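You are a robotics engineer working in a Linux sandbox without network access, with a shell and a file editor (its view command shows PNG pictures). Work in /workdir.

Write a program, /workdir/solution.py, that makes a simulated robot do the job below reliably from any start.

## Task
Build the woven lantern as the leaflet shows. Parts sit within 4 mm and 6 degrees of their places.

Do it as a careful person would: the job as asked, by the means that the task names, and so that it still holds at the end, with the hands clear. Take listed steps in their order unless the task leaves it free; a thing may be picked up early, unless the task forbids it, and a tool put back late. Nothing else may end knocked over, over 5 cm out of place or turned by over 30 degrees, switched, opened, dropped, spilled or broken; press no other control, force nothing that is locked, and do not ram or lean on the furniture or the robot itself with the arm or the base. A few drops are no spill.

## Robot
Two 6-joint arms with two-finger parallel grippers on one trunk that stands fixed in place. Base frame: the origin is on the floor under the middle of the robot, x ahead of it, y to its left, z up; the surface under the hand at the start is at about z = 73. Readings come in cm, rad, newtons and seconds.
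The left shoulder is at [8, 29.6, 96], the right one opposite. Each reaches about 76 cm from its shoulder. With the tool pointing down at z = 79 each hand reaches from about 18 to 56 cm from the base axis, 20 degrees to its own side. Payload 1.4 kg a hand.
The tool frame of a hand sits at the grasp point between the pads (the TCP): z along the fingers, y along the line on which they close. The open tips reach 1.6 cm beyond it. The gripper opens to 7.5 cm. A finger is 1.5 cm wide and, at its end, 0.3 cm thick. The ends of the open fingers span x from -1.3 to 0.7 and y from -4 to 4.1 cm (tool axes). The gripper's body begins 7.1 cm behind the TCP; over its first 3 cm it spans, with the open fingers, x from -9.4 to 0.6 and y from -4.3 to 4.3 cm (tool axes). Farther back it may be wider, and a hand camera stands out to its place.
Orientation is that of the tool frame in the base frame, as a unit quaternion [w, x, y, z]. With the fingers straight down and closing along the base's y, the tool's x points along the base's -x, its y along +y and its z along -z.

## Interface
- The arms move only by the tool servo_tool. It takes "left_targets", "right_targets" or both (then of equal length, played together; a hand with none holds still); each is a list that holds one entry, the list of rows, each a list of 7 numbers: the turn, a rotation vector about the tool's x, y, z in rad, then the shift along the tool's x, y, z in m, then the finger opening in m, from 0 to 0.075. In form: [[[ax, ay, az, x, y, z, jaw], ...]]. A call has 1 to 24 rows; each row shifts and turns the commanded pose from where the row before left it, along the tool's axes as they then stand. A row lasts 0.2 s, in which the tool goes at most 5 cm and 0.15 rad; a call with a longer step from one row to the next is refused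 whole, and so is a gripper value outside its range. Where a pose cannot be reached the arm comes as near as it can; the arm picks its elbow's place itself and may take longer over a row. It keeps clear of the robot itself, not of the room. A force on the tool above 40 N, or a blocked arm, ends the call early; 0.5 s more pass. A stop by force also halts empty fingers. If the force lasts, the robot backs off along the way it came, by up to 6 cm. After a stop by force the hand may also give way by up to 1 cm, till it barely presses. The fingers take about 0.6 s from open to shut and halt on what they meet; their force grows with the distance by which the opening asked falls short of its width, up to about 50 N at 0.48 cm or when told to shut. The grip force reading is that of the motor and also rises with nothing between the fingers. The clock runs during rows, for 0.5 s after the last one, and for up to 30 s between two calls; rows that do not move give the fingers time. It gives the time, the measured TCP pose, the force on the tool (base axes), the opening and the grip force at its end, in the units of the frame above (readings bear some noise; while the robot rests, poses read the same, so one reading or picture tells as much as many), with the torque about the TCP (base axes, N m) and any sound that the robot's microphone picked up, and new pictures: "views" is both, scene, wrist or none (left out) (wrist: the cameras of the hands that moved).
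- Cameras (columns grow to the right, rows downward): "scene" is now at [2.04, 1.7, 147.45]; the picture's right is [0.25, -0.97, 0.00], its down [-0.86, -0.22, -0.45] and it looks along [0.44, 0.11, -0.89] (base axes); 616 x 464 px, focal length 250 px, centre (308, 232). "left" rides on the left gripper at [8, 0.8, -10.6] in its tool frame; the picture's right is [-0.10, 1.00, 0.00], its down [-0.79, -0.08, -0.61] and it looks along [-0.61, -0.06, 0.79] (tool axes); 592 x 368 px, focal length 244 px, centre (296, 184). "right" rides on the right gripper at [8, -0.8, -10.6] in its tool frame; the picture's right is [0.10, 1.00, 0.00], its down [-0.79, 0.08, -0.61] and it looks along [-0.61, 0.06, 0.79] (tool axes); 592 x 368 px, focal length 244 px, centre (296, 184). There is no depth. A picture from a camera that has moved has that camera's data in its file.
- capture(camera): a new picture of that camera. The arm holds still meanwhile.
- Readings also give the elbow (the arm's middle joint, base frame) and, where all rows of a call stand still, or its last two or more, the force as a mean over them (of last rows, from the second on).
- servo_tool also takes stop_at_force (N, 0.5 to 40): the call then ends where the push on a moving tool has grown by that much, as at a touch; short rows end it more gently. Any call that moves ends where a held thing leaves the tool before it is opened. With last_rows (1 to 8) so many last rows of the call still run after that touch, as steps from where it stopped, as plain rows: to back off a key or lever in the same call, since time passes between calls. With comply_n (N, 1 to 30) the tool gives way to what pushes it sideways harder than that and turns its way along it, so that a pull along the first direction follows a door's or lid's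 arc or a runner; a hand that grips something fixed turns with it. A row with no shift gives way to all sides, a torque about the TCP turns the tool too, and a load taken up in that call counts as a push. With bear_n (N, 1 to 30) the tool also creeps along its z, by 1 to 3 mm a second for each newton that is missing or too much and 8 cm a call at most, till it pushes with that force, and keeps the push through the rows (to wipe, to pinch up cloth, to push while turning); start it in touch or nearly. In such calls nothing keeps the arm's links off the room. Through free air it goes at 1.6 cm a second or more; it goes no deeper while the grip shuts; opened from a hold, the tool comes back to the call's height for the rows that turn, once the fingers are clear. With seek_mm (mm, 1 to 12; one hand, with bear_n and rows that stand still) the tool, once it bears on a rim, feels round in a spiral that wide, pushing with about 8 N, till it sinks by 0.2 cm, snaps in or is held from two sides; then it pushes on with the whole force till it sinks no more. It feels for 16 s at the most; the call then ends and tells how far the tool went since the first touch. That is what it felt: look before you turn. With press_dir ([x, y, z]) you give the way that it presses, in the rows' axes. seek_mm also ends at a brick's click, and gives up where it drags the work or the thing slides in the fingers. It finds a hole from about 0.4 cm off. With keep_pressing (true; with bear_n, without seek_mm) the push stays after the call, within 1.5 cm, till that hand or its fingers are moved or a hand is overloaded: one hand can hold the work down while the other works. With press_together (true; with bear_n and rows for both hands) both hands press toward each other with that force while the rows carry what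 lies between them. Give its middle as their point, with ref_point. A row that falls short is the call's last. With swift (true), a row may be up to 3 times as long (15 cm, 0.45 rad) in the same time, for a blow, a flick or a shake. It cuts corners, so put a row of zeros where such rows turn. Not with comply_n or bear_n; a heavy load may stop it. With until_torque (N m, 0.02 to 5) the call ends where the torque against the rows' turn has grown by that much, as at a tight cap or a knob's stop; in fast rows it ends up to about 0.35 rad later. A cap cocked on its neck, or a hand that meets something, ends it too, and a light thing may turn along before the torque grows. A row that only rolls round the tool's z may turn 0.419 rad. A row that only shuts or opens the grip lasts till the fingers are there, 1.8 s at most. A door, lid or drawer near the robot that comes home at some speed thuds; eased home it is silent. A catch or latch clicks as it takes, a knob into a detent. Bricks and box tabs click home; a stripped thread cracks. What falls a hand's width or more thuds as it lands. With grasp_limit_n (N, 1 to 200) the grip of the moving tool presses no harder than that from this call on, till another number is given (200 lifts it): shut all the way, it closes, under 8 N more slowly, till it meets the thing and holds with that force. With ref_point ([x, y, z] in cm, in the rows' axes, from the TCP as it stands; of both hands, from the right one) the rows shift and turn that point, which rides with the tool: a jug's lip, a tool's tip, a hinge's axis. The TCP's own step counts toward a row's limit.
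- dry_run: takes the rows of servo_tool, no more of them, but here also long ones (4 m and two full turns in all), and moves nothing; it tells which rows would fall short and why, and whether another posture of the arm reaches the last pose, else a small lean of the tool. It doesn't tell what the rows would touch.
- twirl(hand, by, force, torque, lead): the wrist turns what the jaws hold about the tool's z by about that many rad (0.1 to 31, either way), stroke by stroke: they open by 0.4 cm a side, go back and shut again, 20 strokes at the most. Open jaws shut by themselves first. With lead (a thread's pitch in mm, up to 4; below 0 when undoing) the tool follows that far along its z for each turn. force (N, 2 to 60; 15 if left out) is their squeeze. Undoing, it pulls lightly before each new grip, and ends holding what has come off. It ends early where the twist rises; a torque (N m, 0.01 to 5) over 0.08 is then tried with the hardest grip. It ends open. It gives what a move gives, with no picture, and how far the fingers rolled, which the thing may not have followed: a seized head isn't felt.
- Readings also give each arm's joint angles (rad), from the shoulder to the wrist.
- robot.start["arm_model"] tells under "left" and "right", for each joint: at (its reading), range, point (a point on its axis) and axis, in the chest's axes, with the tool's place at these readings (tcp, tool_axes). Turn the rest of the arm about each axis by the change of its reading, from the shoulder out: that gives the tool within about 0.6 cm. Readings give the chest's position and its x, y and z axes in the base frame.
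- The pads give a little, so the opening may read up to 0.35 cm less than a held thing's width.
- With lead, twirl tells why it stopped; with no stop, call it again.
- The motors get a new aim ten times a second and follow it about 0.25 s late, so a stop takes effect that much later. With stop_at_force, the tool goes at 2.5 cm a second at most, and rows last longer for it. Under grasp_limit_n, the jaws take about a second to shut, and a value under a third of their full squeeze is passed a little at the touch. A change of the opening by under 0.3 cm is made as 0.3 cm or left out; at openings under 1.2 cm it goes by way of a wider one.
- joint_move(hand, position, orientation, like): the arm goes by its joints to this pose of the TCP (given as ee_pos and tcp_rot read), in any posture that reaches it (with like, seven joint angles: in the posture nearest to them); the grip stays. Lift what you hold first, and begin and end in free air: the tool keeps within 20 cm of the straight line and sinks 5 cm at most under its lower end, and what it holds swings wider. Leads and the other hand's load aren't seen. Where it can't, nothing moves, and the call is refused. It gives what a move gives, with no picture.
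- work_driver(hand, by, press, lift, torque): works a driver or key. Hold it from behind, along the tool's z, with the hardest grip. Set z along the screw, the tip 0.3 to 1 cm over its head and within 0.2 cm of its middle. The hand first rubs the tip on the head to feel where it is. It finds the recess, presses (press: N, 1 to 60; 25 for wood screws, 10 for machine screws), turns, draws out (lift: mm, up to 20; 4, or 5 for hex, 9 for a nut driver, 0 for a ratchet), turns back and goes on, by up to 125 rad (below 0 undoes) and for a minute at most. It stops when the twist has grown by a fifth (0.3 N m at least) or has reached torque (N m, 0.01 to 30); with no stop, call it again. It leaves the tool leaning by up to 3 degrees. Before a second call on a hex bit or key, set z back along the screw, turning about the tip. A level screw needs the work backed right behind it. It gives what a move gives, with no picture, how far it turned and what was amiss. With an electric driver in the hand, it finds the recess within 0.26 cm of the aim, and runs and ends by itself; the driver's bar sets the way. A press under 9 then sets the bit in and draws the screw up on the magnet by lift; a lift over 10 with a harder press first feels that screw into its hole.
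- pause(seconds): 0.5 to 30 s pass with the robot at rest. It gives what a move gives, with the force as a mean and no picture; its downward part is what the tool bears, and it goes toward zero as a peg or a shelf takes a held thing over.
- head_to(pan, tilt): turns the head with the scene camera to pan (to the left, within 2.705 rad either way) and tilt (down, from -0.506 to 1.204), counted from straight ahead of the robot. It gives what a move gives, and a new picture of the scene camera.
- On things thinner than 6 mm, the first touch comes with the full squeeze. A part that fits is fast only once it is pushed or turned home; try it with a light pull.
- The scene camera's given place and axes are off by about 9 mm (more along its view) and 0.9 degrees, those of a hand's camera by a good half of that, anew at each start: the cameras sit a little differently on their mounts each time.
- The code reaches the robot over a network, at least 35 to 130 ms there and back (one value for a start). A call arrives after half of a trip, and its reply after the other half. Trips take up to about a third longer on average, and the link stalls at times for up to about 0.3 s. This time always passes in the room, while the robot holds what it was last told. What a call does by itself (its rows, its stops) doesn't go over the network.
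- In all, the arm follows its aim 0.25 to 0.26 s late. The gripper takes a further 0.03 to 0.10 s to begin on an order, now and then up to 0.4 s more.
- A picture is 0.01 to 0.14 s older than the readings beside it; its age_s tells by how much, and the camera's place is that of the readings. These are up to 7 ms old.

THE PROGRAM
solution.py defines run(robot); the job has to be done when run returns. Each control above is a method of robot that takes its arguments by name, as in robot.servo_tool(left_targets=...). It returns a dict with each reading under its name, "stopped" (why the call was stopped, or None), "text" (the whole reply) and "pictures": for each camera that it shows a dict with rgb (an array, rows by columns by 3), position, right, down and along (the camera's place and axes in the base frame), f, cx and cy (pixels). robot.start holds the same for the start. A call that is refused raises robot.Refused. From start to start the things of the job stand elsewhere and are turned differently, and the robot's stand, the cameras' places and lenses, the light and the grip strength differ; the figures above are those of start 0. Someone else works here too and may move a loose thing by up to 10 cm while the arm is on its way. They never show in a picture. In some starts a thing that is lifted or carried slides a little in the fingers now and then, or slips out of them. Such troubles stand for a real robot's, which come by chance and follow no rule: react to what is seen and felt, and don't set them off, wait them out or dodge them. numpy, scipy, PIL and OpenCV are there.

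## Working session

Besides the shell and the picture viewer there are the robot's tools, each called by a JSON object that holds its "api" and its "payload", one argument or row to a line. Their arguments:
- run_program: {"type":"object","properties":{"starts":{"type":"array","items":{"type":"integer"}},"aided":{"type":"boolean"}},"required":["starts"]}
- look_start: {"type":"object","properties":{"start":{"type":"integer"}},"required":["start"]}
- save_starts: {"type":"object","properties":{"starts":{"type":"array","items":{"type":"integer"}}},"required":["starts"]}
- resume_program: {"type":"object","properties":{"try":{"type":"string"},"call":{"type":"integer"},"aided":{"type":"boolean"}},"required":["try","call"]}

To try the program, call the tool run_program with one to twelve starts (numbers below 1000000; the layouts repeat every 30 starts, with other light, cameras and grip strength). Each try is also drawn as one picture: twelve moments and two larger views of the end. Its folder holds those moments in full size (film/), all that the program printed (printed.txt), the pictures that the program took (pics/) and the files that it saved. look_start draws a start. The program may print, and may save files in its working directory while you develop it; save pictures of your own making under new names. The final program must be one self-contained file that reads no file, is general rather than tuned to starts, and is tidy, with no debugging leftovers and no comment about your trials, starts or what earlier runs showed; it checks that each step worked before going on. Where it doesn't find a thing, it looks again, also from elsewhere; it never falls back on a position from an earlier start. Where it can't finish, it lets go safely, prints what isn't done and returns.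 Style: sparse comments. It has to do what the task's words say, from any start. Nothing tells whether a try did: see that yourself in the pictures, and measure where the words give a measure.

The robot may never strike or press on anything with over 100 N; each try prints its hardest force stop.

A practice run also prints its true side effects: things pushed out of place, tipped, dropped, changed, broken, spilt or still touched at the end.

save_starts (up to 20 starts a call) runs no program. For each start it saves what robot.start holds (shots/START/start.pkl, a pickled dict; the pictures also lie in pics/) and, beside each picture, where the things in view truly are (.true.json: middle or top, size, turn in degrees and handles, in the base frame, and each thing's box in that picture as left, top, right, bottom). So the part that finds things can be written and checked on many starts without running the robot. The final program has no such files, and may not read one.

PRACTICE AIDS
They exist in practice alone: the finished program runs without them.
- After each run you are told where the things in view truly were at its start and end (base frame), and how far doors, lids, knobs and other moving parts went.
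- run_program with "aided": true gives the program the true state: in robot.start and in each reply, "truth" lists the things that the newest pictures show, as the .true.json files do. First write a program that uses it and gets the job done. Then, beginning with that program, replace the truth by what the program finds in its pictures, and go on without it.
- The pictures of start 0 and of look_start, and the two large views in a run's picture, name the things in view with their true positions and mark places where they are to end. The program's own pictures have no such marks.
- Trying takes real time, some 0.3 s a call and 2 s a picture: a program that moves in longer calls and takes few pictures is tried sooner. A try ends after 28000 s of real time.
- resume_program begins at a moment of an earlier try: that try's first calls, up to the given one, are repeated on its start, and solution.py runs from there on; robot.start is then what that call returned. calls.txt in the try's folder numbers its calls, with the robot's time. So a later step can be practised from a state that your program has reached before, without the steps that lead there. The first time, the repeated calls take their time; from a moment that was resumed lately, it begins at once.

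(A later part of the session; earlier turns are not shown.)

```bash
cd /workdir && cat src/f_calib.py src/g_ribs.py
```

```text
class Sighting:
    """The steps that tell where the things and the hands truly are."""

    def furnish(self):
        """Builds the room's solids from what is known."""
        self.solids.clear()
        self.solids["table"] = lambda P: P[..., 2] - TABLE
        self.solids["sill"] = lambda P: 82 - P[..., 0]
        self.solids["leaflet"] = leaflet_solid(self.leaflet)
        self.solids["foot"] = drum(self.foot[:3, 3], FOOT_R, FOOT_TOP + 0.2)
        self.solids["ring"] = drum(self.foot[:3, 3], 2.4, RING_TOP + 5.7 * ("candle" in self.placed))
        self.solids["block"] = box(self.rack @ pose(-2.5 * Z), RACK_PLATE + 2.5 * Z)
        self.solids.update({("rack", slot): rib_solid(self.racked(slot)) for slot in self.slots})
        self.solids.update({("rib", hole): rib_solid(self.planted(hole)) for hole in self.holes})
        self.solids.update({name: SHAPES[name].solid(self.seat(name)) for name in self.placed})
        self.solids.update({name: SHAPES[name].solid(T) for name, T in self.at.items()})

    def scene_views(self):
        for hand in self.hands:
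            hand.park()
        for pan, tilt in ((0.25, 1.0), (0, 1.1), (0.5, 0.9)):
            picture = self.robot.head_to(pan=pan, tilt=tilt)["pictures"]["scene"]
            yield View(picture, shifted(View(picture).T, self.scene_error))

    def table_views(self, hidden=NO_BALLS):
        """The hands' pictures from all over the table, each with the spot that it is aimed at; the likeliest first."""
        likely = np.array([self.foot[:3, 3], *self.left.slips, *self.right.slips])[:, :2]
        for spot in sorted(spots_in(22, 60, -66, 62, 18), key=lambda spot: np.linalg.norm(spot[:2] - likely, axis=1).min()):
            hand = self.left if spot[1] > -20 else self.right
            self.ready(hand)
            if self.look_at(hand, spot, 0, 0.1, 22):
                yield hand.view(hidden), spot

    def get_bearings(self):
        """Finds everything with the scene camera, then calibrates the left hand on the foot and the rack."""
        self.scene_error = np.zeros(3)
        for view in self.scene_views():
            found, rack, leaflet = search_table(view, SHAPES), search_rack(view), search_leaflet(view)
            if "foot" in found and rack is not None and leaflet is not None:
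                break
        else:
            raise Trouble("the foot, the rack or the leaflet is not to be seen")
        self.foot, self.rack, self.leaflet = shifted(found.pop("foot"), (FOOT_TOP - TABLE) * Z), rack, leaflet
        self.at, seen = found, self.foot
        self.furnish()
        self.foot, self.rack = self.calibrate_hand(self.left, [
            (self.foot, find_foot, ((0, 0, 17), (0.7, 0.35, 14), (0, 0.6, 16), (-0.7, 0.35, 14))),
            (self.rack, find_rack, ((0, 0.3, 20), (0.5, 0.6, 19)))], [0.02, 1, 1])
        self.scene_error = offset(seen, self.foot)[3:]
        self.note("bearings", self.foot[:3, 3], self.rack[:3, 3], self.scene_error, list(found))
        self.leaflet = shifted(leaflet, self.scene_error)
        self.at = {name: shifted(T, self.scene_error) for name, T in found.items()}
        self.furnish()

    def ready(self, hand):
        """Makes way for this hand, and calibrates it on the rack before its first use."""
        hand.other.park()
        if not hand.calibrated:
            views = (0, 0.15, 22), (0.7, 0.45, 19), (0, 0.7, 20), (-0.7, 0.45, 19)
            self.calibrate_hand(hand, [(self.rack, find_rack, views)], [0.002, 0.05, 0.05])

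    def calibrate_hand(self, hand, marks, doubt):
        """Looks at marks, given as (pose, finder, views), from several sides; returns their poses."""
        fingers = fit_fingers(View(self.robot.start["pictures"][hand.side], hand.nominal_mount), hand.first_gap)
        hand.mount, sightings, poses = inv(fingers[0]) @ hand.nominal_mount, [], [mark[0] for mark in marks]
        for mark, (_, find, views) in enumerate(marks):
            for yaw, tilt, distance in views:
                if self.look_at(hand, poses[mark][:3, 3], yaw, tilt, distance):
                    view = hand.view()
                    T, information, quality = find(view, poses[mark])
                    self.note("sight", hand.side, mark, offset(poses[mark], T), quality)
                    if quality > 0.5:
                        sightings.append((mark, hand.read, view.T, T, information))
                        hand.mount, poses, misfit = calibrate(hand.arm, hand.nominal_mount, fingers, sightings, poses, doubt)
            if 2 * sum(sighting[0] == mark for sighting in sightings) < len(views):
                raise Trouble("the hand's camera does not find the foot or the rack")
        self.note("zero", np.degrees(hand.arm.zero), hand.arm.shift, misfit)
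        if misfit > 2.5:
            raise Trouble("the sightings do not agree")
        hand.calibrated = True
        return poses

    def lookout(self, hand, spot, yaw, tilt, distance, ignore=()):
        """Angles from which the hand's camera sees the spot well, as near as may be to the pose asked."""
        changes = np.mgrid[-1.6:1.61:0.4, -0.8:0.81:0.2, 0:13:4].reshape(3, -1).T
        screens = [solid for name, solid in self.solids.items() if name not in ignore and name[0] not in ("rib", "rack")]
        for swing, more, farther in changes[np.argsort(np.abs(changes) @ [1.1, 1.3, 0.07], kind="stable")]:
            R = attitude(hand.arm.bearing(spot) + yaw + swing + 0.3 * np.sin(2 * hand.retries), tilt + more)
            T = pose(spot - R @ [-2, 0, distance + farther], R)
            sight = line(spot + 2 * Z, (T @ hand.mount)[:3, 3], 1.0)[4:]
            if min(solid(sight).min() for solid in screens) > 1 and PLATE(sight).min() > 3:
                q = hand.arm.ik(T, spare=0.1)
                if q is not None and hand.clearance(q, jaw=7.5) > (2 if hand.calibrated else 4):
                    return q
        return None

    def look_at(self, hand, *where):
        q = self.lookout(hand, *where)
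        if q is not None:
            hand.travel(q, 1.8 if hand.calibrated else 3.5, jaw=7.5, rest=1, picture=True)
        return q is not None

    def locate(self, hand, name):
        """Takes a close look at a loose part, and further looks if it does not lie as it should."""
        near, views, score = self.at[name], [], 0
        for yaw, distance in ((0, 13), (0.8, 20), (-0.8, 20)):
            if score < 0.6 and self.look_at(hand, near[:3, 3], yaw, 0.3, distance, [name]):
                views.append(hand.view(NO_BALLS))
                T, score = find_part(views[-1], SHAPES[name], near, 4)
                self.note("locate", hand.side, name, offset(near, T)[3:], score)
        del self.at[name]
        if score < 0.6 and views:
            taken = [*self.at.values(), *map(self.seat, self.placed)]
            T, score = find_fallen_part(views, SHAPES[name], near, taken)
            self.note("fallen", name, T[:3, 3], T[:3, 2], score)
        if score > 0.52:
            self.at[name] = T
        self.furnish()
        return name in self.at

    def survey(self, name=None):
        """Looks for all loose parts anew, and for the named one from other places too."""
        names = [other for other in list(SHAPES)[1:] if other not in self.placed]
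        for view in itertools.chain(self.scene_views(), (view for view, _ in self.table_views())):
            found = search_table(view, names)
            free = lambda T: min(self.solids[thing](T[:3, 3] + Z) for thing in ("foot", "block", "leaflet")) > 0
            self.at.update({other: T for other, T in found.items() if free(T)})
            self.furnish()
            self.note("survey", {n: T[:2, 3] for n, T in found.items()})
            if name is None or name in self.at:
                return
            names = [name]
        raise Trouble(f"the {name} is nowhere to be seen")

    def lantern_views(self):
        """Pictures of the lantern from two sides, set right by the foot's rim."""
        hand, where = self.left, (0.3, 25, self.lantern())
        self.ready(hand)
        views = [hand.view(NO_BALLS) for yaw in (0.8, -0.8) if self.look_at(hand, self.foot[:3, 3], yaw, *where)]
        foot, quality = anchor(views, self.foot, [self.solids[name] for name in self.placed])
        self.note("anchor", offset(self.foot, foot)[3:5], round(quality, 2))
        if len(views) < 2 or quality < 0.2:
            raise Trouble("the foot is not in its place")
        self.foot = foot
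        self.furnish()
        return views

    def apex_view(self):
        """A picture from the point that the ribs lean toward."""
        hand, options = self.left, []
        self.ready(hand)
        for z, yaw, tilt in itertools.product((106.5, 108, 109.5), np.arange(-2.25, 2.3, 0.25), (-0.28, -0.35, -0.5)):
            R = attitude(hand.arm.bearing(self.foot[:3, 3]) + yaw, tilt)
            T = pose([*self.foot[:2, 3], z] - R @ hand.mount[:3, 3], R)
            options.append((0.1 * abs(yaw) + 0.02 * abs(z - 108) + 0.2 * abs(tilt + 0.35), [T], T))
        T, room = hand.choose(options, 2.2, jaw=7.5)
        if room < 1.2:
            raise Trouble("the lantern cannot be seen from above")
        hand.go(T, jaw=7.5, rest=1, picture=True)
        return hand.view()

    def refind_foot(self):
        """Looks for the foot round its last place. Once a band hides its holes, only its rim is to be trusted."""
        self.ready(self.left)
        bare = len(self.placed) < 2
        for yaw in (0, 0.7, -0.7):
            if self.look_at(self.left, self.foot[:3, 3], yaw, 0.3, 20, self.lantern()):
                T, _, quality = find_foot(self.left.view(), self.foot, 11)
                self.note("foot", offset(self.foot, turned_like(T, self.foot)), quality)
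                if quality > (0.4 if bare else 0.2):
                    facing = turned_like(T, self.foot) if bare else self.foot
                    self.foot = pose([*T[:2, 3], FOOT_TOP], turn(heading(facing[:3, 0]) * Z))
                    self.furnish()
                    return self.count_ribs() if bare else self.lantern_views()
        raise Trouble("the foot is not to be seen")


def top_grip(slant, point=(-0.2, 0, 0.3), depth=1.1):
    """A rib's pose in the frame of a tool that holds it by its top, its tip slanted toward the camera."""
    R = attitude(0, slant).T
    return pose(point - (RIB_LEN - depth) * R[:, 2], R)


class Ribs:
    """The steps that carry the ribs from the rack to the foot. Only the left hand plants them."""

    def racked(self, slot):
        return pose(apply(self.rack, RACK_HOLES[slot] - RACK_DEPTH * Z))

    def planted(self, hole, more=0.04):
        """The pose of a rib that stands in this hole of the foot, and leans by more than the hole does."""
        out = self.foot[:3, :3] @ around(8)[hole]
        R = turn((LEAN + more) * np.cross(out, Z) - self.holes.get(hole, 0) / RIB_LEN * out)
        return pose(self.foot[:3, 3] + HOLE_CIRCLE * out, R) @ pose(-HOLE_DEPTH * Z)

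    def top_grips(self, hand):
        """Grips on a rib's top, the best first. The left hand has to see the rib's tip and reach the next hole."""
        if hand is self.right:
            return [top_grip(slant) for slant in np.radians([30, 38, 22, 46])]
        camera = View(self.robot.start["pictures"]["left"], hand.mount)
        grips = [top_grip(slant) for slant in np.radians(np.arange(25, 10, -0.5))]
        grips = [min(grips, key=lambda held: abs(camera.pixel(held[:3, 3])[1] - row)) for row in (36, 27, 20)]
        seat = self.planted(self.next_hole()) @ pose(Z, turn(hand.arm.bearing(self.foot[:3, 3]) * Z))
        return [held for held in grips if hand.arm.ik(seat @ inv(held), spare=0.18) is not None] or grips[-1:]

    def next_hole(self):
        far = lambda hole: np.linalg.norm(self.planted(hole)[:3, 3] - self.left.arm.point[0])
        return max(set(range(8)) - set(self.holes), key=far)

    def draw_plan(self, hand, slot, rib):
        """The poses above, on and after the grip of a rib in the rack, with that grip; and their clearance."""
        bearing, options = hand.arm.bearing(rib[:3, 3]), []
        steps = pose(3.3 * Z, turn(-0.04 * Y)), pose(), pose(3.8 * Z, turn(-0.045 * Y))
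        for rank, held in enumerate(self.top_grips(hand)):
            for yaw in np.radians([0, 12, -12, 25, -25, 40, -40]):
                poses = [rib @ pose(R=turn((bearing + yaw) * Z)) @ step @ inv(held) for step in steps]
                options.append((0.6 * abs(yaw) + 0.15 * rank, poses, (*poses, held)))
        return hand.choose(options, 1.2, [("rack", slot), "arm"], 2.8)

    def add_rib(self):
        if len(self.holes) == 8:
            return
        if not self.left.holds and not self.right.holds:
            self.fetch_rib()
        if self.left.holds and not self.good_grip:
            self.hand_over(self.left)
        if self.right.holds:
            self.hand_over(self.right)
        self.plant_rib(self.next_hole())

    def fetch_rib(self):
        if len(self.slots) + len(self.holes) < 8 and self.fetch_stray(6 if self.slots else None):
            return
        self.slots = self.slots or set(range(8))
        self.furnish()
        for least, hand in itertools.product((0.7, 0.3), self.hands):
            for slot in sorted(self.slots, key=lambda slot: np.linalg.norm(self.racked(slot)[:3, 3] - hand.arm.point[0])):
                if self.draw_plan(hand, slot, self.racked(slot))[1] > least and self.draw_rib(hand, slot):
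                    return
        raise Trouble("no rib is to be found in reach")

    def draw_rib(self, hand, slot):
        """Draws the rib from this slot of the rack, if there is one."""
        self.ready(hand)
        first = self.draw_plan(hand, slot, self.racked(slot))[0]
        if first is None:
            return False
        hand.go(first[0], jaw=2.8, rest=1, picture=True)
        rib, sure = find_standing_rib(hand.view(), self.racked(slot))
        self.note("rack", hand.side, slot, apply(rib, RIB_LEN * Z) - self.racked(slot)[:3, 3], sure)
        if sure > 0.9:
            _, grip, lifted, held = self.draw_plan(hand, slot, rib)[0] or first
            self.grasp_rib(hand, grip, held)
            hand.glide(lifted, step=1.2)
        self.slots.remove(slot)
        self.furnish()
        return sure > 0.9

    def grasp_rib(self, hand, grip, held, lying=False):
        hand.glide(shifted(grip, lying * Z), step=1.5)
        hand.settle(shifted(grip, lying * Z), 0.15)
        if lying:
            hand.nudge(np.r_[0, 0, 0, -1.3 * Z], step=0.5)
        hand.seize(0, 1)
        hand.hold("rib", shifted(held, (inv(hand.T) @ grip)[:3, 3] * [1, 0, 1]))
        self.good_grip = not lying

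    def fetch_stray(self, looks):
        """Searches the table for a rib that has fallen, and picks it up."""
        rack_sides = moved([(x, y, z, 0.7) for x in (-4.4, 4.4) for y in range(-9, 10) for z in (0, -1.5, -3)], self.rack)
        standing = np.vstack([rack_sides, *map(rib_balls, [*map(self.racked, self.slots), *map(self.planted, self.holes)])])
        for view, spot in itertools.islice(self.table_views(standing), looks):
            score, ends = search_lying_rib(view, spot, 18)
            near = ends.mean(0)
            self.note("stray?", spot[:2], round(score, 2), near[:2])
            for hand in sorted(self.hands, key=lambda hand: np.linalg.norm(near - hand.arm.point[0])) * int(score > 0.36):
                self.ready(hand)
                sides = (0.7, 0.3, 18), (-0.7, 0.3, 18), (0, -0.2, 18)
                views = [hand.view(standing) for side in sides if self.look_at(hand, near, *side)]
                rib, sure = find_lying_rib(views, near) if len(views) > 1 else (None, 0)
                plan, room = hand.choose(self.stray_options(hand, rib), 1, ["table", "arm"], 2.4) if sure > 0.35 else (None, 0)
                self.note("stray", hand.side, round(sure, 2), round(room, 2), rib is not None and apply(rib, [0 * Z, RIB_LEN * Z]).ravel())
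                if room > 0.1:
                    grip, held, way_out = plan
                    hand.go(shifted(grip, 5 * Z), jaw=2.4)
                    self.grasp_rib(hand, grip, held, lying=True)
                    hand.glide(shifted(grip, way_out + 0.4 * Z), step=1)
                    hand.rise(5 * Z)
                    return True
        return False

    def stray_options(self, hand, rib):
        """Grips from above on a fallen rib, each with the shift along it that draws it from under the planted ones."""
        middle = apply(rib, RIB_LEN / 2 * Z)
        cage = [self.solids["table"], *(self.solids["rib", hole] for hole in self.holes)]
        for up in (rib[:3, 2], -rib[:3, 2]):
            swept = line(middle - RIB_LEN / 2 * up, middle + RIB_LEN / 2 * up, 0.5) + np.arange(2, 18, 0.5)[:, None, None] * Z
            pull = next((d for d in range(0, 18, 2) if min(solid(swept + d * up).min() for solid in cage) > RIB_R), 18)
            for depth, tilt, flip, spin in itertools.product((3, 5.5, 8), (0, 0.35, -0.35, 0.7, -0.7), (1, -1), (0, 0.35, -0.35)):
                side = flip * unit(np.cross(Z, up))
                held = top_grip(flip * (np.pi / 2 + tilt), (0, 0, 1.1 + 0.8 * abs(tilt)), depth)
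                grip = pose(middle - RIB_LEN / 2 * up, np.c_[np.cross(side, up), side, up] @ turn(spin * Z)) @ inv(held)
                poses = [shifted(grip, d * up + height * Z) for d in {0, pull / 2, pull} for height in (1, 5)]
                yield 0.03 * (depth + pull) + 0.4 * abs(tilt) + abs(spin), poses, (grip, held, pull * up)

    def meeting(self, giver):
        """How a rib is held out to the other hand: the giver's pose, the taker's poses and the taker's grip."""
        taker, best = giver.other, (0, None)
        held, across = self.top_grips(taker)[0], np.sign(taker.arm.point[0, 1])
        spins = [pose(R=turn(angle * Z)) for angle in np.radians(np.arange(0, 360, 20))]
        ways = list(itertools.product((0, 0.4, -0.4), (0, 0.4, -0.4), (34, 40)))
        for swing, rise, x in np.roll(ways, -giver.retries, 0):
            up = np.cos(rise) * level(across * (np.pi / 2 + swing)) + np.sin(rise) * Z
            rib = upright([x, 0, 107] - RIB_LEN / 2 * up, [x, 0, 107] + RIB_LEN / 2 * up)
            offers = [rib @ spin @ pose(RIB_LEN * Z, turn(np.pi * X)) @ inv(giver.held) for spin in spins]
            offer, room = giver.choose([(0, [T, T @ pose(-4 * Z)], T) for T in offers], 4, ["arm"])
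            if room > best[0]:
                steps = [(pose(7 * Z, turn(s * 0.6 * Z)), pose(3.5 * Z), pose()) for s in (-1, 1)]
                takes = [[rib @ spin @ step @ inv(held) for step in some] for spin in spins for some in steps]
                take, also = taker.choose([(0, poses, poses) for poses in takes], 4, ["arm"], 2.8)
                best = max(best, (min(room, also), (offer, take, held)), key=lambda option: option[0])
                if best[0] > 2.5:
                    break
        if best[1] is None:
            raise Trouble("the hands cannot meet")
        return best[1]

    def hand_over(self, giver):
        taker = giver.other
        if not taker.calibrated:
            self.ready(taker)
        self.ready(giver)
        offer, (aside, before, grip), held = self.meeting(giver)
        giver.go(offer, rest=1)
        rib = giver.T @ inv(offer) @ grip @ held
        taker.go(aside, jaw=2.8, rest=1, picture=True)
        views = [taker.view()]
        taker.glide(before, step=2.5, rest=1, picture=True)
        seen, sure = find_offered_rib(views + [taker.view()], rib)
        self.note("offer", giver.side, apply(seen, RIB_LEN * Z) - apply(rib, RIB_LEN * Z), offset(rib, seen)[:3], sure)
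        if sure < 0.6:
            raise Trouble("the rib that is held out is not to be seen")
        self.grasp_rib(taker, seen @ pose(-0.5 * Z) @ inv(held), held)
        giver.let_go(2.8)
        giver.rise(-4 * giver.T[:3, 2])
        giver.park()

    def hole_options(self, hole):
        """Ways to plant a rib: it hovers with its tip beside the hole, so that the camera sees both."""
        hand, seat = self.left, self.planted(hole, -0.01)
        mouth, bearing = apply(seat, HOLE_DEPTH * Z), hand.arm.bearing(seat[:3, 3])
        others = [solid for name, solid in self.solids.items() if name[0] == "rib" or name == "ring"]
        for yaw in np.radians(np.arange(-60, 61, 10)):
            R = seat[:3, :3] @ turn((bearing + yaw) * Z)
            eye = (pose(mouth, R) @ inv(hand.held) @ hand.mount)[:3, 3]
            sight = (eye - mouth) / ((eye - mouth) @ R[:, 2])
            for side, back in itertools.product((1, -1), (0, 0.06)):
                beside = 1.35 * side * R[:, 1]
                tip = mouth + 1.3 * sight + beside
                hover = upright(tip, mouth + 1.3 * sight + R @ [-back * RIB_LEN, 0, RIB_LEN], R)
                lines = np.vstack([line(end + sight, eye, 0.5) for end in (mouth, tip)])
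                hidden = any(solid(lines).min() < 0.55 for solid in others)
                poses = [T @ inv(hand.held) for T in (hover, pose(mouth, R @ turn(-back * Y)), pose(seat[:3, 3], R))]
                yield 0.5 * abs(yaw) + 3 * back + hidden, poses, (poses[0], R, back, sight, beside * [1, 1, 0])

    def plant_rib(self, hole):
        hand = self.left
        self.ready(hand)
        expected, early, felt, depth = apply(self.planted(hole), HOLE_DEPTH * Z), 0, False, 0
        for attempt in range(6):
            choice, room = hand.choose(self.hole_options(hole), 0.7, ["foot", "table"], 1.4, NO_BALLS)
            if room < -0.3:
                break
            hover, R, back, sight, beside = choice
            if attempt:
                hand.glide(hover, step=1, rest=1, picture=True)
            else:
                hand.go(hover, margin=1.5, rest=1, picture=True)
            held, sure, slide = find_held_rib(hand.own_view(), hand.held)
            hand.hold("rib", held)
            mouth, quality = find_hole(hand.view(), expected)
            self.note("over", hole, round(room, 2), mouth - expected, round(quality, 2), held[:3, 3], apply(held, RIB_LEN * Z), round(sure, 2), round(slide, 2))
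            if quality < 0.4 or np.linalg.norm(mouth - expected) > 0.7:
                raise Trouble("a hole of the foot is not in its place")
            if sure < 0.25:
                break
            inward = unit(np.cross(Z, R[:, 2]))

            def lower(aim):
                """Lowers the tip along the camera's line of sight, then along the hole."""
                def at(height):
                    tip, deep = aim + height * R[:, 2] + max(height, -0.15) * (sight - R[:, 2]), np.clip(-height, 0, 1)
                    return pose(tip, turn(0.03 * deep * inward) @ R @ turn(back * (deep - 1) * Y)) @ inv(held)
                return self.insert(at, aim, R[:, 2], 2.3), at(1)

            if not felt and (depth > 0.3 or not abs(slide) < 0.75):
                # The rib's reach is in doubt: a touch on the foot beside the hole tells it.
                early = np.fmax(slide, 0)
                depth, above = lower(mouth + beside + early * sight)
                hand.glide(shifted(above, -depth * sight), step=0.7)
                early, felt = early - depth, True
                self.note("felt", early)
                if abs(early) > 1.4:
                    break
            depth, above = lower(mouth + early * sight + 0.04 * max(attempt - 1, 0) * level(2.4 * attempt))
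            if depth > (0.85 if felt else 1.15):
                return self.release_rib(hole, mouth - expected)
            hand.glide(above, step=0.7)
            early -= np.clip(depth + 0.1, -0.5, 0.3) * (depth < 0.3)
        self.good_grip = False
        raise Trouble("a rib does not go into its hole")

    def insert(self, at, mouth, up, deepest):
        """Lowers the load in short steps along at(height) until it is held up; returns how deep it has got."""
        hand, tip = self.left, self.left.held[:3, 3]
        hand.glide(at(1.15), step=1)
        height = asked = (apply(hand.T, tip) - mouth) @ up
        waits = 0
        while hand.force @ up < (3.2 if height < 0.6 else 5.5) and height - asked < 0.8 and height > -deepest:
            aside = np.linalg.norm(apply(at(height), tip) - apply(hand.T, tip))
            wait = height > 0.1 and aside > 0.1 + 0.12 * height and waits < 7
            step = 0 if wait else 0.35 if height > 0.7 else 0.25
            gain = 0.6 if height > -0.3 else 0.3
            hand.nudge(offset(at(height), at(height - step)) + gain * hand.correction(at(height), tip))
            height, asked, waits = (apply(hand.T, tip) - mouth) @ up, asked - step, waits + wait
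            self.note("   in", round(asked, 2), round(height, 2), apply(hand.T, tip) - apply(at(height), tip), round(hand.force @ up, 1))
        hand.ease()
        return -height

    def release_rib(self, hole, error):
        """Leans the planted rib straight toward the middle, lets it go and sees that it stands."""
        hand, goal = self.left, shifted(self.planted(hole, 0.03), error)
        top, up = apply(hand.held, RIB_LEN * Z), goal[:3, 2]
        for _ in range(5):
            amiss = np.cross(up, np.cross(apply(goal, RIB_LEN * Z) - apply(hand.T, top), up))
            self.note("   top", amiss)
            if np.linalg.norm(amiss) < 0.14:
                break
            hand.nudge(0.7 * np.r_[np.cross(up, amiss) / RIB_LEN, amiss])
        hand.let_go(1.6)
        hand.rise(3.4 * up)
        self.holes[hole] = 0
        self.furnish()
        if set(self.holes) - set(self.count_ribs()):
            raise Trouble("a rib does not stand in its hole")

    def count_ribs(self):
        """Sees which holes hold a rib and how far each has slid sideways; returns their tops."""
        tops = find_rib_tops(self.apex_view(), self.foot, self.holes)
        P, outs = np.reshape(list(tops.values()), (-1, 3)) - self.foot[:3, 3], around(8)[list(tops)] @ self.foot[:3, :3].T
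        misfit = lambda c: np.r_[np.sum((P - c) * outs, 1) - c[2], 0.3 * (c - 2.7 * Z)]
        middle = least_squares(misfit, 2.7 * Z, loss="soft_l1", f_scale=0.05).x
        self.holes = dict(zip(tops, np.sum((P - middle) * np.cross(Z, outs), 1)))
        self.note("count", list(self.holes), np.array(list(self.holes.values())))
        self.furnish()
        return tops

    def true_ribs(self):
        """Sets those ribs right that have slid sideways in their holes."""
        more, pushed = np.zeros((8, 3)), {}
        for allowed in (0.25, 0.3, 0.35, 0.4, 0.45, 0.45):
            tops = self.count_ribs()
            if len(tops) < 8:
                raise Trouble("not all ribs stand in the foot")
            for hole, side in pushed.items():
                more[hole, side] += np.clip(side * self.holes[hole], -0.3, 0.3)
            sides = {hole: int(np.sign(slid)) for hole, slid in self.holes.items() if abs(slid) > allowed}
            pushed = {hole: side for hole, side in sides.items() if self.straighten(hole, side, tops, more[hole, side])}
            if not pushed:
                return

    def straighten(self, hole, side, tops, more):
        """Pushes a rib's top to its place with one finger, which slips in beside it from within the circle."""
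        hand, beside, options = self.left, (hole + side) % 8, []
        place = tops[hole] - self.holes[hole] * np.cross(Z, self.foot[:3, :3] @ around(8)[hole])
        across = unit(tops[beside] - tops[hole])
        out = side * np.cross(across, Z)
        between = (tops[hole] + tops[beside]) / 2 - 0.12 * across
        end = place + (RIB_R - more) * across - 0.45 * out
        way = between - 1.9 * out + 2.5 * Z, between - 1.9 * out, between - 0.45 * out, end
        for facing, tilt, lean, y in itertools.product((out, -out), (0.35, 0.15, 0.55, 0), (0, 0.2, -0.2), (3.75, -4)):
            R = turn(lean * out) @ attitude(heading(facing), tilt)
            pad = np.array([-0.2, y * np.sign(R[:, 1] @ across), 0.85])
            poses = [pose(point - R @ pad, R) for point in way]
            cost = 0.5 * abs(tilt - 0.35) + abs(lean) + 0.05 * (y < 0) - 0.1 * facing @ level(hand.arm.bearing(end))
            options.append((cost, poses, (poses, pad)))
        choice, room = hand.choose(options, 0.5, [("rib", other) for other in self.holes], 7.5, NO_BALLS)
        self.note("straighten", hole, side, round(more, 2), round(room, 2))
        if room < 0.1:
            return False
        (above, inside, slipped_in, pushed), pad = choice
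        hand.go(above, margin=1.5, jaw=7.5)
        hand.glide(inside, step=1)
        hand.settle(inside, 0.1, pad)
        hand.glide(slipped_in, step=0.4)
        hand.shove(pushed, pad, -across)
        hand.glide(shifted(pushed, 0.45 * across), step=0.5)
        hand.rise(2.5 * Z)
        tops[hole], self.holes[hole] = place, 0
        self.furnish()
        return True
```

```bash
cd /workdir && cat src/h_parts.py; cat src/x_log.py src/y_base.py src/z_slip.py
```

```text
def grip_on(name, yaw, tilt, side):
    """The tool's pose in a part's frame: across the candle, spread in the crown's hole, or on a band's wall."""
    shape, R = SHAPES[name], attitude(yaw, tilt)
    if name == "candle":
        return pose((shape.height - 1.5) * Z - R @ [-0.4, 0, 0.5], R)
    if name == "crown":
        return pose((shape.height - 1.1) * Z - R @ [0, 0, 1.6], R)
    R, z = turn(yaw * Z) @ turn(side * LEAN * X) @ attitude(0, tilt), shape.height - 0.8
    wall = z * Z + np.interp(z, *shape.profile.T[::-1]) * side * level(yaw + np.pi / 2)
    return pose(wall - R @ [np.interp(tilt, (-0.45, 0, 0.9), (-1.3, -0.55, 0.15)), 0, 0.85], R)


def way_off(tool):
    """The shift that takes the tool off a part: up, or back along the fingers where they point at the trunk."""
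    return 4.5 * (tool[:3, 2] / tool[2, 2] if tool[0, 2] < -0.3 else Z)


def jaws_for(name):
    """The openings for coming up to a part, for holding it and for letting it go."""
    return {"candle": (6.2, 0, 5.0), "crown": (0.6, 3.2, 0.6)}.get(name, (3.0, 0, 1.4))


def grips_for(name):
    """(cost, tilt, side) of the grips that hold a part well."""
    tilts = [20, 10, 30, 0, 40] + (name != "crown") * [50, -12, -25] + (name == "candle") * [55, 59, -38, -45]
    rate, sides = {"candle": 0.01, "crown": 0.03}.get(name, 0.015), (1, -1) if "band" in name else (1,)
    return [(rate * abs(tilt - 20), np.radians(tilt), side) for tilt in tilts for side in sides]


class Parts:
    """The steps that pick up the round parts and put them on the foot. The right hand only brings them nearer."""

    def seat(self, name):
        height = 0 if name == "candle" else 0.2 + 2.9 * STACK.index(name)
        return pose(self.foot[:3, 3] + height * Z)

    def lantern(self):
        return ["foot", "ring", *self.placed, *(("rib", hole) for hole in self.holes)]

    def pick_plan(self, hand, name, T, grips):
        """The tool's pose for picking up a part that lies at T, and its clearance."""
        toppled, options = T[2, 2] < 0.5, []
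        ahead = heading(T[2, :3]) if toppled else hand.arm.bearing(T[:3, 3])
        for cost, tilt, side in grips:
            for yaw in [np.pi * (tilt > 0)] if toppled else np.radians(np.arange(-100, 101, 12.5)):
                tool = T @ grip_on(name, ahead + yaw, tilt, side)
                options.append((cost + 0.4 * abs(yaw) * (not toppled), [tool, shifted(tool, way_off(tool))], tool))
        wide = jaws_for(name)[0]
        return hand.choose(options, 1.3, [name, "arm"] + ["table"] * (not toppled), wide, swept_balls(wide))

    def slide(self, tool):
        """How far above its seat a band has to be let go, so that the hand keeps clear of the ribs."""
        balls, heights = moved(hand_balls(1.4), tool), np.arange(17, 0.1, -0.2)
        balls = balls[np.linalg.norm(balls[:, :2] - self.foot[:2, 3], axis=1) < 7 + balls[:, 3]]
        P = balls[:, :3] + heights[:, None, None] * Z
        room = np.min([(self.solids["rib", hole](P) - balls[:, 3]).min(1) for hole in self.holes], 0)
        return heights[np.minimum.accumulate(room) > 0.3].min(initial=17)

    def put_plan(self, name, held):
        """The part's poses over the lantern and where it is let go, and the clearance."""
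        hand, seat, options = self.left, self.seat(name), []
        facing = heading(inv(held)[:3, 1]) - np.pi / 2
        hover = (RING_TOP + 1.4 if name == "candle" else 92.8) - seat[2, 3]
        for yaw in np.radians(np.arange(-90, 91, 7.5)):
            T = seat @ pose(R=turn((hand.arm.bearing(seat[:3, 3]) + yaw - facing) * Z))
            slide = self.slide(T @ inv(held)) if "band" in name else 0.15 * (name == "crown")
            poses = shifted(T, hover * Z), shifted(T, slide * Z)
            options.append((0.4 * abs(yaw) + 0.25 * slide, [P @ inv(held) for P in poses], poses))
        return hand.choose(options, 1.3, self.lantern() + [name, "arm"], jaws_for(name)[2], NO_BALLS)

    def fitting_grips(self, name):
        """The grips with which the left hand can put a part in its place, with the cost of doing so."""
        fitting = []
        for cost, tilt, side in grips_for(name):
            if name == "candle" and not 0 <= tilt < 0.9:
                continue
            held = inv(grip_on(name, 0, tilt, side))
            poses, room = self.put_plan(name, held)
            spare = self.put_plan(name, held @ pose(-Z, turn(0.05 * Y)))[1] if room > 0.8 else 0
            if spare > 0.5:
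                fitting.append((cost + 0.25 * (poses[1][2, 3] - self.seat(name)[2, 3]), tilt, side))
        return fitting

    def carrier(self, name, fitting):
        """Which hand takes a part, the tool's pose for it, and whether it can go on to the lantern."""
        tool, room = self.pick_plan(self.left, name, self.at[name], fitting)
        if room > 0.8:
            return self.left, tool, True
        plans = [(hand, *self.pick_plan(hand, name, self.at[name], grips_for(name))) for hand in self.hands]
        hand, other_tool, other_room = max(plans, key=lambda plan: min(plan[2], 1.3) - 0.01 * np.linalg.norm(plan[0].arm.point[0] - self.at[name][:3, 3]))
        if room > max(other_room - 0.2, 0.2):
            return self.left, tool, True
        return hand, other_tool if other_room > 0.1 else None, False

    def fetch(self, name):
        """Ends with the part in the left hand; one that lies awkwardly is first set down nearer."""
        fitting = self.fitting_grips(name)
        for hand in self.hands:
            if name in hand.left_at:
                self.at.setdefault(name, hand.left_at.pop(name))
        for _ in range(5):
            if name not in self.at:
                self.survey(name)
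            hand = self.carrier(name, fitting)[0]
            self.ready(hand)
            if not self.locate(hand, name):
                continue
            chosen, tool, onward = self.carrier(name, fitting)
            if tool is None:
                raise Trouble(f"the {name} is out of reach")
            self.ready(chosen)
            self.pick(chosen, name, tool)
            if onward:
                return
            self.set_down(chosen, fitting)
        raise Trouble(f"the {name} cannot be got hold of")

    def pick(self, hand, name, tool):
        wide, tight, _ = jaws_for(name)
        hand.go(shifted(tool, way_off(tool)), jaw=wide, rest=1, picture=True)
        T, score = find_part(hand.view(NO_BALLS), SHAPES[name], self.at[name], 2)
        self.note("pick", hand.side, name, offset(self.at[name], T)[3:], round(score, 2), np.degrees(heading(tool[:3, 1]) - np.pi / 2), np.degrees(np.arcsin(-tool[2, 0])))
        if score < 0.35:
            raise Trouble(f"the {name} is not under the hand")
        tool = shifted(tool, offset(self.at[name], T)[3:])
        if np.linalg.norm(offset(hand.T, tool)[3:5]) > 0.4:
            hand.glide(shifted(tool, 0.85 * way_off(tool)), step=1.5)
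        hand.glide(tool, step=1.5)
        hand.settle(tool, 0.2)
        hand.seize(tight)
        hand.hold(name, inv(hand.T) @ T)
        del self.at[name]
        self.furnish()
        hand.rise(way_off(tool), rest=1, picture=True)
        self.see_load(hand)

    def see_load(self, hand):
        held, quality = find_held_part(hand.own_view(NO_BALLS), SHAPES[hand.holds], hand.held)
        self.note("held", hand.holds, hand.gap, offset(hand.held, held), round(quality, 2))
        if quality > 0.3:
            hand.hold(hand.holds, held)

    def free_spots(self, hand, radius):
        """Bare places on the table, the handiest first."""
        spots = spots_in(24, 52, -28, 60, 3)
        solids = [drum(T[:3, 3], SHAPES[name].radius, 80) for name, T in self.at.items()]
        solids += [self.solids[name] for name in ("foot", "block", "leaflet")]
        spots = spots[np.min([solid(spots + Z) for solid in solids], 0) > radius + 2.5]
        far = lambda hand: np.linalg.norm(spots[:, :2] - hand.arm.point[0, :2], axis=1)
        return spots[np.argsort(np.abs(far(self.left) - 40) + np.maximum(far(hand) - 45, 0) + 0.5 * np.abs(spots[:, 0] - 32))]

    def set_down(self, hand, fitting=None):
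        """Sets a part on the table, where the left hand can take it with a fitting grip."""
        name, facing = hand.holds, heading(inv(hand.held)[:3, 1]) - np.pi / 2
        for spot in self.free_spots(hand, SHAPES[name].radius)[:40]:
            options = []
            for yaw in np.radians(np.arange(-90, 91, 15)):
                tool = pose(spot + 0.25 * Z, turn((hand.arm.bearing(spot) + yaw - facing) * Z)) @ inv(hand.held)
                options.append((0.4 * abs(yaw), [tool, shifted(tool, 4.5 * Z)], tool))
            tool, room = hand.choose(options, 1.5, ["table"], jaws_for(name)[2], NO_BALLS)
            if room > 1 and (not fitting or self.pick_plan(self.left, name, pose(spot), fitting)[1] > 1.2):
                break
        else:
            raise Trouble(f"there is no place to set the {name} down")
        self.note("set down", hand.side, name, spot)
        hand.go(shifted(tool, 4.5 * Z), rest=1, picture=True)
        place = tool @ hand.held
        self.see_load(hand)
        tool = place @ inv(hand.held)
        hand.glide(tool, step=1.2)
        hand.settle(tool, 0.2, hand.held[:3, 3])
        hand.let_go(jaws_for(name)[2])
        hand.rise(4.5 * Z)
        self.at[name] = pose(spot)
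        self.furnish()

    def lay_down_rib(self, hand):
        options = []
        for spot, yaw, lean in itertools.product(self.free_spots(hand, 6)[:40:5], np.arange(0, 6.2, 0.8), (1.5, 1, 0.5, 0)):
            for spin in np.arange(4) * np.pi / 2:
                tool = pose(spot + Z, turn(lean * level(yaw)) @ turn(spin * Z)) @ inv(hand.held)
                options.append((-0.5 * lean, [tool], tool))
        tool, room = hand.choose(options, 0.5)
        if room < 0.2:
            raise Trouble("there is no place to lay the rib down")
        hand.go(tool)
        hand.let_go(3)
        hand.rise(4 * Z)

    def hover(self, name):
        """Brings the load over its place and sees how it lies in the fingers; returns where it is let go."""
        hand = self.left
        self.ready(hand)
        for move in (hand.go, hand.glide):
            poses, room = self.put_plan(name, hand.held)
            if room < 0.2:
                raise Trouble(f"the {name} lies badly in the fingers")
            before = hand.held
            move(poses[0] @ inv(hand.held), rest=1, picture=True)
            self.see_load(hand)
            if np.linalg.norm(offset(before, hand.held) * [7, 7, 7, 1, 1, 1]) < 0.5:
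                break
        return poses[1]

    def add_candle(self):
        hand = self.left
        self.fetch("candle")
        seat = self.hover("candle")
        for attempt in range(6):
            view = hand.view(moved([[0, 0, z, 2.0] for z in (0.5, 2, 3.5, 5)], hand.T @ hand.held))
            foot, _, quality = fit_outline([view], self.foot, foot_outline, (8, 5, 3, 2), [0.01] * 3 + [0.5] * 3)
            self.note("ring", offset(self.foot, foot), round(quality, 2))
            if quality < 0.4:
                raise Trouble("the foot is not in its place")
            mouth = apply(foot, (RING_TOP - FOOT_TOP) * Z) + 0.04 * max(attempt - 1, 0) * level(2.4 * attempt)
            at = lambda height: pose(mouth + height * Z, seat[:3, :3]) @ inv(hand.held)
            if self.insert(at, mouth, Z, 1.4) > 0.65:
                break
            hand.glide(at(1.4), step=0.7, rest=1, picture=True)
            self.see_load(hand)
        else:
            raise Trouble("the candle does not go into the ring")
        hand.let_go(jaws_for("candle")[2])
        hand.rise(5.5 * Z, rest=1, picture=True)
        elsewhere = (self.look_at(hand, mouth, yaw, 0.3, 18, ["ring"]) and self.candle_stands() for yaw in (0.7, -0.7))
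        if not self.candle_stands() and not any(elsewhere):
            raise Trouble("the candle does not stand in the ring")
        self.placed.append("candle")
        self.furnish()

    def candle_stands(self):
        outline, spread = SHAPES["candle"].outline, [1e-3] * 3 + [0.05] * 3
        T, _, quality = fit_outline([self.left.view(NO_BALLS)], self.seat("candle"), outline, (6, 4, 3), spread)
        self.note("candle", offset(self.seat("candle"), T)[3:], round(quality, 2))
        return quality > 0.4 and np.linalg.norm(offset(self.seat("candle"), T)) < 0.7

    def add_ring(self, name):
        """Lowers a band or the crown over the ribs as far as the hand can follow, and lets it go."""
        hand = self.left
        if name not in self.placed and name not in self.at:
            self.placed += [name] * (name in self.stack_offsets([name]))
        if name not in self.placed:
            self.fetch(name)
            low = self.hover(name)
            self.note("slide", name, round(low[2, 3] - self.seat(name)[2, 3], 1))
            hand.glide(low @ inv(hand.held), step=1.5)
            hand.settle(low @ inv(hand.held), 0.1, hand.held[:3, 3], 6)
            self.note("off", apply(hand.T, hand.held[:3, 3]) - low[:3, 3])
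            hand.let_go(jaws_for(name)[2])
            hand.rise((93.5 - low[2, 3]) * Z)
            self.placed.append(name)
        self.furnish()
        self.true_up()

    def stack_offsets(self, names):
        """How far each of these parts lies off the lantern's middle, if it is seen at the height of its seat."""
        views, offsets = self.lantern_views(), {}
        for name in names:
            others = [self.solids[other] for other in self.lantern() if other != name]
            off, quality = find_stacked_part(views, SHAPES[name], self.seat(name), others)
            self.note("   stack", name, off[:2], round(quality, 2))
            if quality > 0.3 and not ribs_show(views, SHAPES[name], self.seat(name)):
                offsets[name] = off * [1, 1, 0]
        return offsets

    def true_up(self):
        """Pushes what has landed off the middle to its place, from the bottom up. The ribs centre the lowest band."""
        pushed, way, deeper = None, None, 0
        for _ in range(8):
            offsets = self.stack_offsets(self.placed[1:])
            if self.placed[-1] not in offsets:
                raise Trouble(f"the {self.placed.pop()} is not on its seat")
            for name, off in offsets.items():
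                size = np.linalg.norm(off)
                if name != STACK[0] and size > (0.23 if name == self.placed[-1] else 0.28):
                    again = name == pushed and unit(off) @ way > 0.7
                    pushed, way, deeper = name, unit(off), deeper + 0.6 * size if again else 0.15
                    if self.push(name, way, deeper):
                        break
                    if size > 0.38:
                        raise Trouble(f"the {name} lies off the middle, out of the fingers' reach")
            else:
                return
        raise Trouble("the bands do not stay in the middle")

    def push_options(self, name, way):
        """Poses in which the tips of the shut fingers just touch a seated part, from about this side."""
        seat, balls, bearing = self.seat(name), hand_balls(0), self.left.arm.bearing(self.foot[:3, 3])
        tips, shape = balls[balls[:, 2] > 1], SHAPES[name]
        asides, yaws = np.arange(-1.05, 1.1, 0.35), np.arange(-1.6, 1.7, 0.4)
        for aside, yaw, tilt, lean in itertools.product(asides, yaws, (0, 0.4, 0.8), (0, 0.3, 0.6)):
            out = level(heading(way) + aside)
            R = turn(lean * np.cross(Z, out)) @ attitude(bearing + yaw, tilt)
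            tip = tips[np.argmin(tips[:, :3] @ R.T @ out)]
            reach = np.interp(1.2, *shape.profile.T[::-1]) + shape.skin + tip[3]
            T = pose(seat[:3, 3] + 1.2 * Z + reach * out - R @ tip[:3], R)
            gaps = self.solids[name](apply(T, balls[:, :3])) - balls[:, 3]
            if gaps[balls[:, 2] < 0].min() > 0.25:
                T = shifted(T, -gaps.min() * out)
                yield 0.45 * abs(aside) + 0.1 * (abs(yaw) + tilt + abs(lean - 0.3)), [T, shifted(T, 2.2 * out)], (T, out, tip[:3])

    def push(self, name, way, deeper):
        hand = self.left
        choice, room = hand.choose(self.push_options(name, way), 0.8, [name], 0)
        self.note("push", name, way[:2], round(deeper, 2), round(room, 2))
        if room < 0.4:
            return False
        T, out, tip = choice
        T = shifted(T, -deeper * out)
        hand.go(shifted(T, 2.2 * out), margin=1.5, jaw=0)
        hand.glide(shifted(T, 0.9 * out), step=1)
        hand.shove(T, tip, -out)
        hand.glide(shifted(T, 2.2 * out), step=1)
        return True


import pickle, traceback
np.set_printoptions(suppress=True,precision=2,linewidth=170)
OUT=[]
def log(*a):
    if not OUT: OUT.append(open('out.txt','w'))
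    print(*a,file=OUT[0]); OUT[0].flush()
class Spy:
    def __init__(s,robot): s.r=robot; s.start=robot.start; s.Refused=robot.Refused; s.L=[robot.start]
    def __getattr__(s,n):
        def call(**k):
            r=getattr(s.r,n)(**k); s.L.append(r)
            extra=[l for l in r['text'].split('\n') if l and not l.startswith(('left_','right_','chest','head','time','left joints','right joints','Picture','pictures','taken'))]
            if extra or r.get('stopped'): log('  #',len(s.L)-1,n,r.get('stopped'),[e[:200] for e in extra])
            return r
        return call
    def n(s): return len(s.L)-1
    def truth(s,name):
        for r in s.L[::-1]:
            t=[t for t in r.get('truth') or [] if name in t['name']]
            if t: return t
    def save(s): pickle.dump(s.L,open('log.pkl','wb'))
import os
final_run=run
def note(s,*a): log(s.robot.n(),*a)
Job.note=Hand.note=note
_attempt=Job.attempt
def attempt(s,step,*args):
    n=s.robot.n()
    if s.skip and step.__name__ in('get_bearings',) or step.__name__=='add_candle' and 'candle' in s.placed or s.skip and step.__name__=='add_ring' and args[0] in s.placed: return
    d={k:v for k,v in s.__dict__.items() if k not in('robot','solids','left','right','hands','skip')}
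    for h in s.hands: d[h.side]={k:v for k,v in h.__dict__.items() if k not in('robot','solids','other','reply','as_read')}; d[h.side]['arm']=h.arm.__dict__
    STATES[n]=pickle.dumps(d); log(n,'STEP',step.__name__,*[a for a in args if isinstance(a,str)])
    return _attempt(s,step,*args)
Job.attempt=attempt; Job.skip=False; STATES={}
_init=Job.__init__
def init(s,robot):
    if RESUME:
        old=pickle.load(open('/workdir/runs/%s/log.pkl'%RESUME[0],'rb'))[:RESUME[1]+1]; now=robot.start; robot.start=old[0]; robot.L=old
        _init(s,robot); STATES.update({k:v for k,v in pickle.load(open('/workdir/runs/%s/states.pkl'%RESUME[0],'rb')).items() if k<=RESUME[1]})
        d=pickle.loads(STATES[RESUME[1]])
        for h in s.hands:
            e=d.pop(h.side); h.arm.__dict__.update(e.pop('arm')); h.__dict__.update(e); h.take(now)
        s.__dict__.update(d); s.skip=True; s.furnish()
    else: _init(s,robot)
Job.__init__=init
def run(robot):
    robot=Spy(robot)
    try: final_run(robot)
    except Exception: log(traceback.format_exc()); print('EXC')
    robot.save(); pickle.dump(STATES,open('states.pkl','wb'))
# dev: lets go of chosen things on purpose. (name, nth hold, nth play, share of the way)
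SLIPS=[[('candle',1,2,0.6),('black band',1,2,0.4),('narrow openwork band',1,3,0),('crown',1,2,0.3)],
       [('candle',1,2,0),('rib',1,2,0),('wide openwork band',1,2,0.7),('red band',1,2,0.5)]]
_play,_hold=Hand.play,Hand.hold; CNT={'play':0}
def hold(s,name,held):
    if name and name!=getattr(s,'holds',None) and not(name=='rib' and s.other.holds): CNT[name]=CNT.get(name,0)+1; CNT['play']=0
    _hold(s,name,held)
def play(s,aims,*a,**k):
    if s.holds and len(aims):
        CNT['play']+=1
        for name,n,p,u in SLIPS[int(s.robot.start['left_ee_pos'][0]*100)%2 if WHICH is None else WHICH(s.robot)]:
            if (name,n,p)==(s.holds,CNT[s.holds],CNT['play']):
                if u: _play(s,[s.aim+u*(aims[0]-s.aim)])
                j=s.jaw; w=0.6 if name=='crown' else s.gap+0.8
                s.robot.servo_tool(**{s.side+'_targets':[[[0]*6+[w/100]]*4+[[0]*6+[j/100]]*3]}); log(s.robot.n(),'SLIP',name,s.T[:3,3])
                _play(s,[],rest=1)
    _play(s,aims,*a,**k)
Hand.play,Hand.hold=play,hold
WHICH=lambda robot: int(robot.start['left_ee_pos'][0]>29)
```

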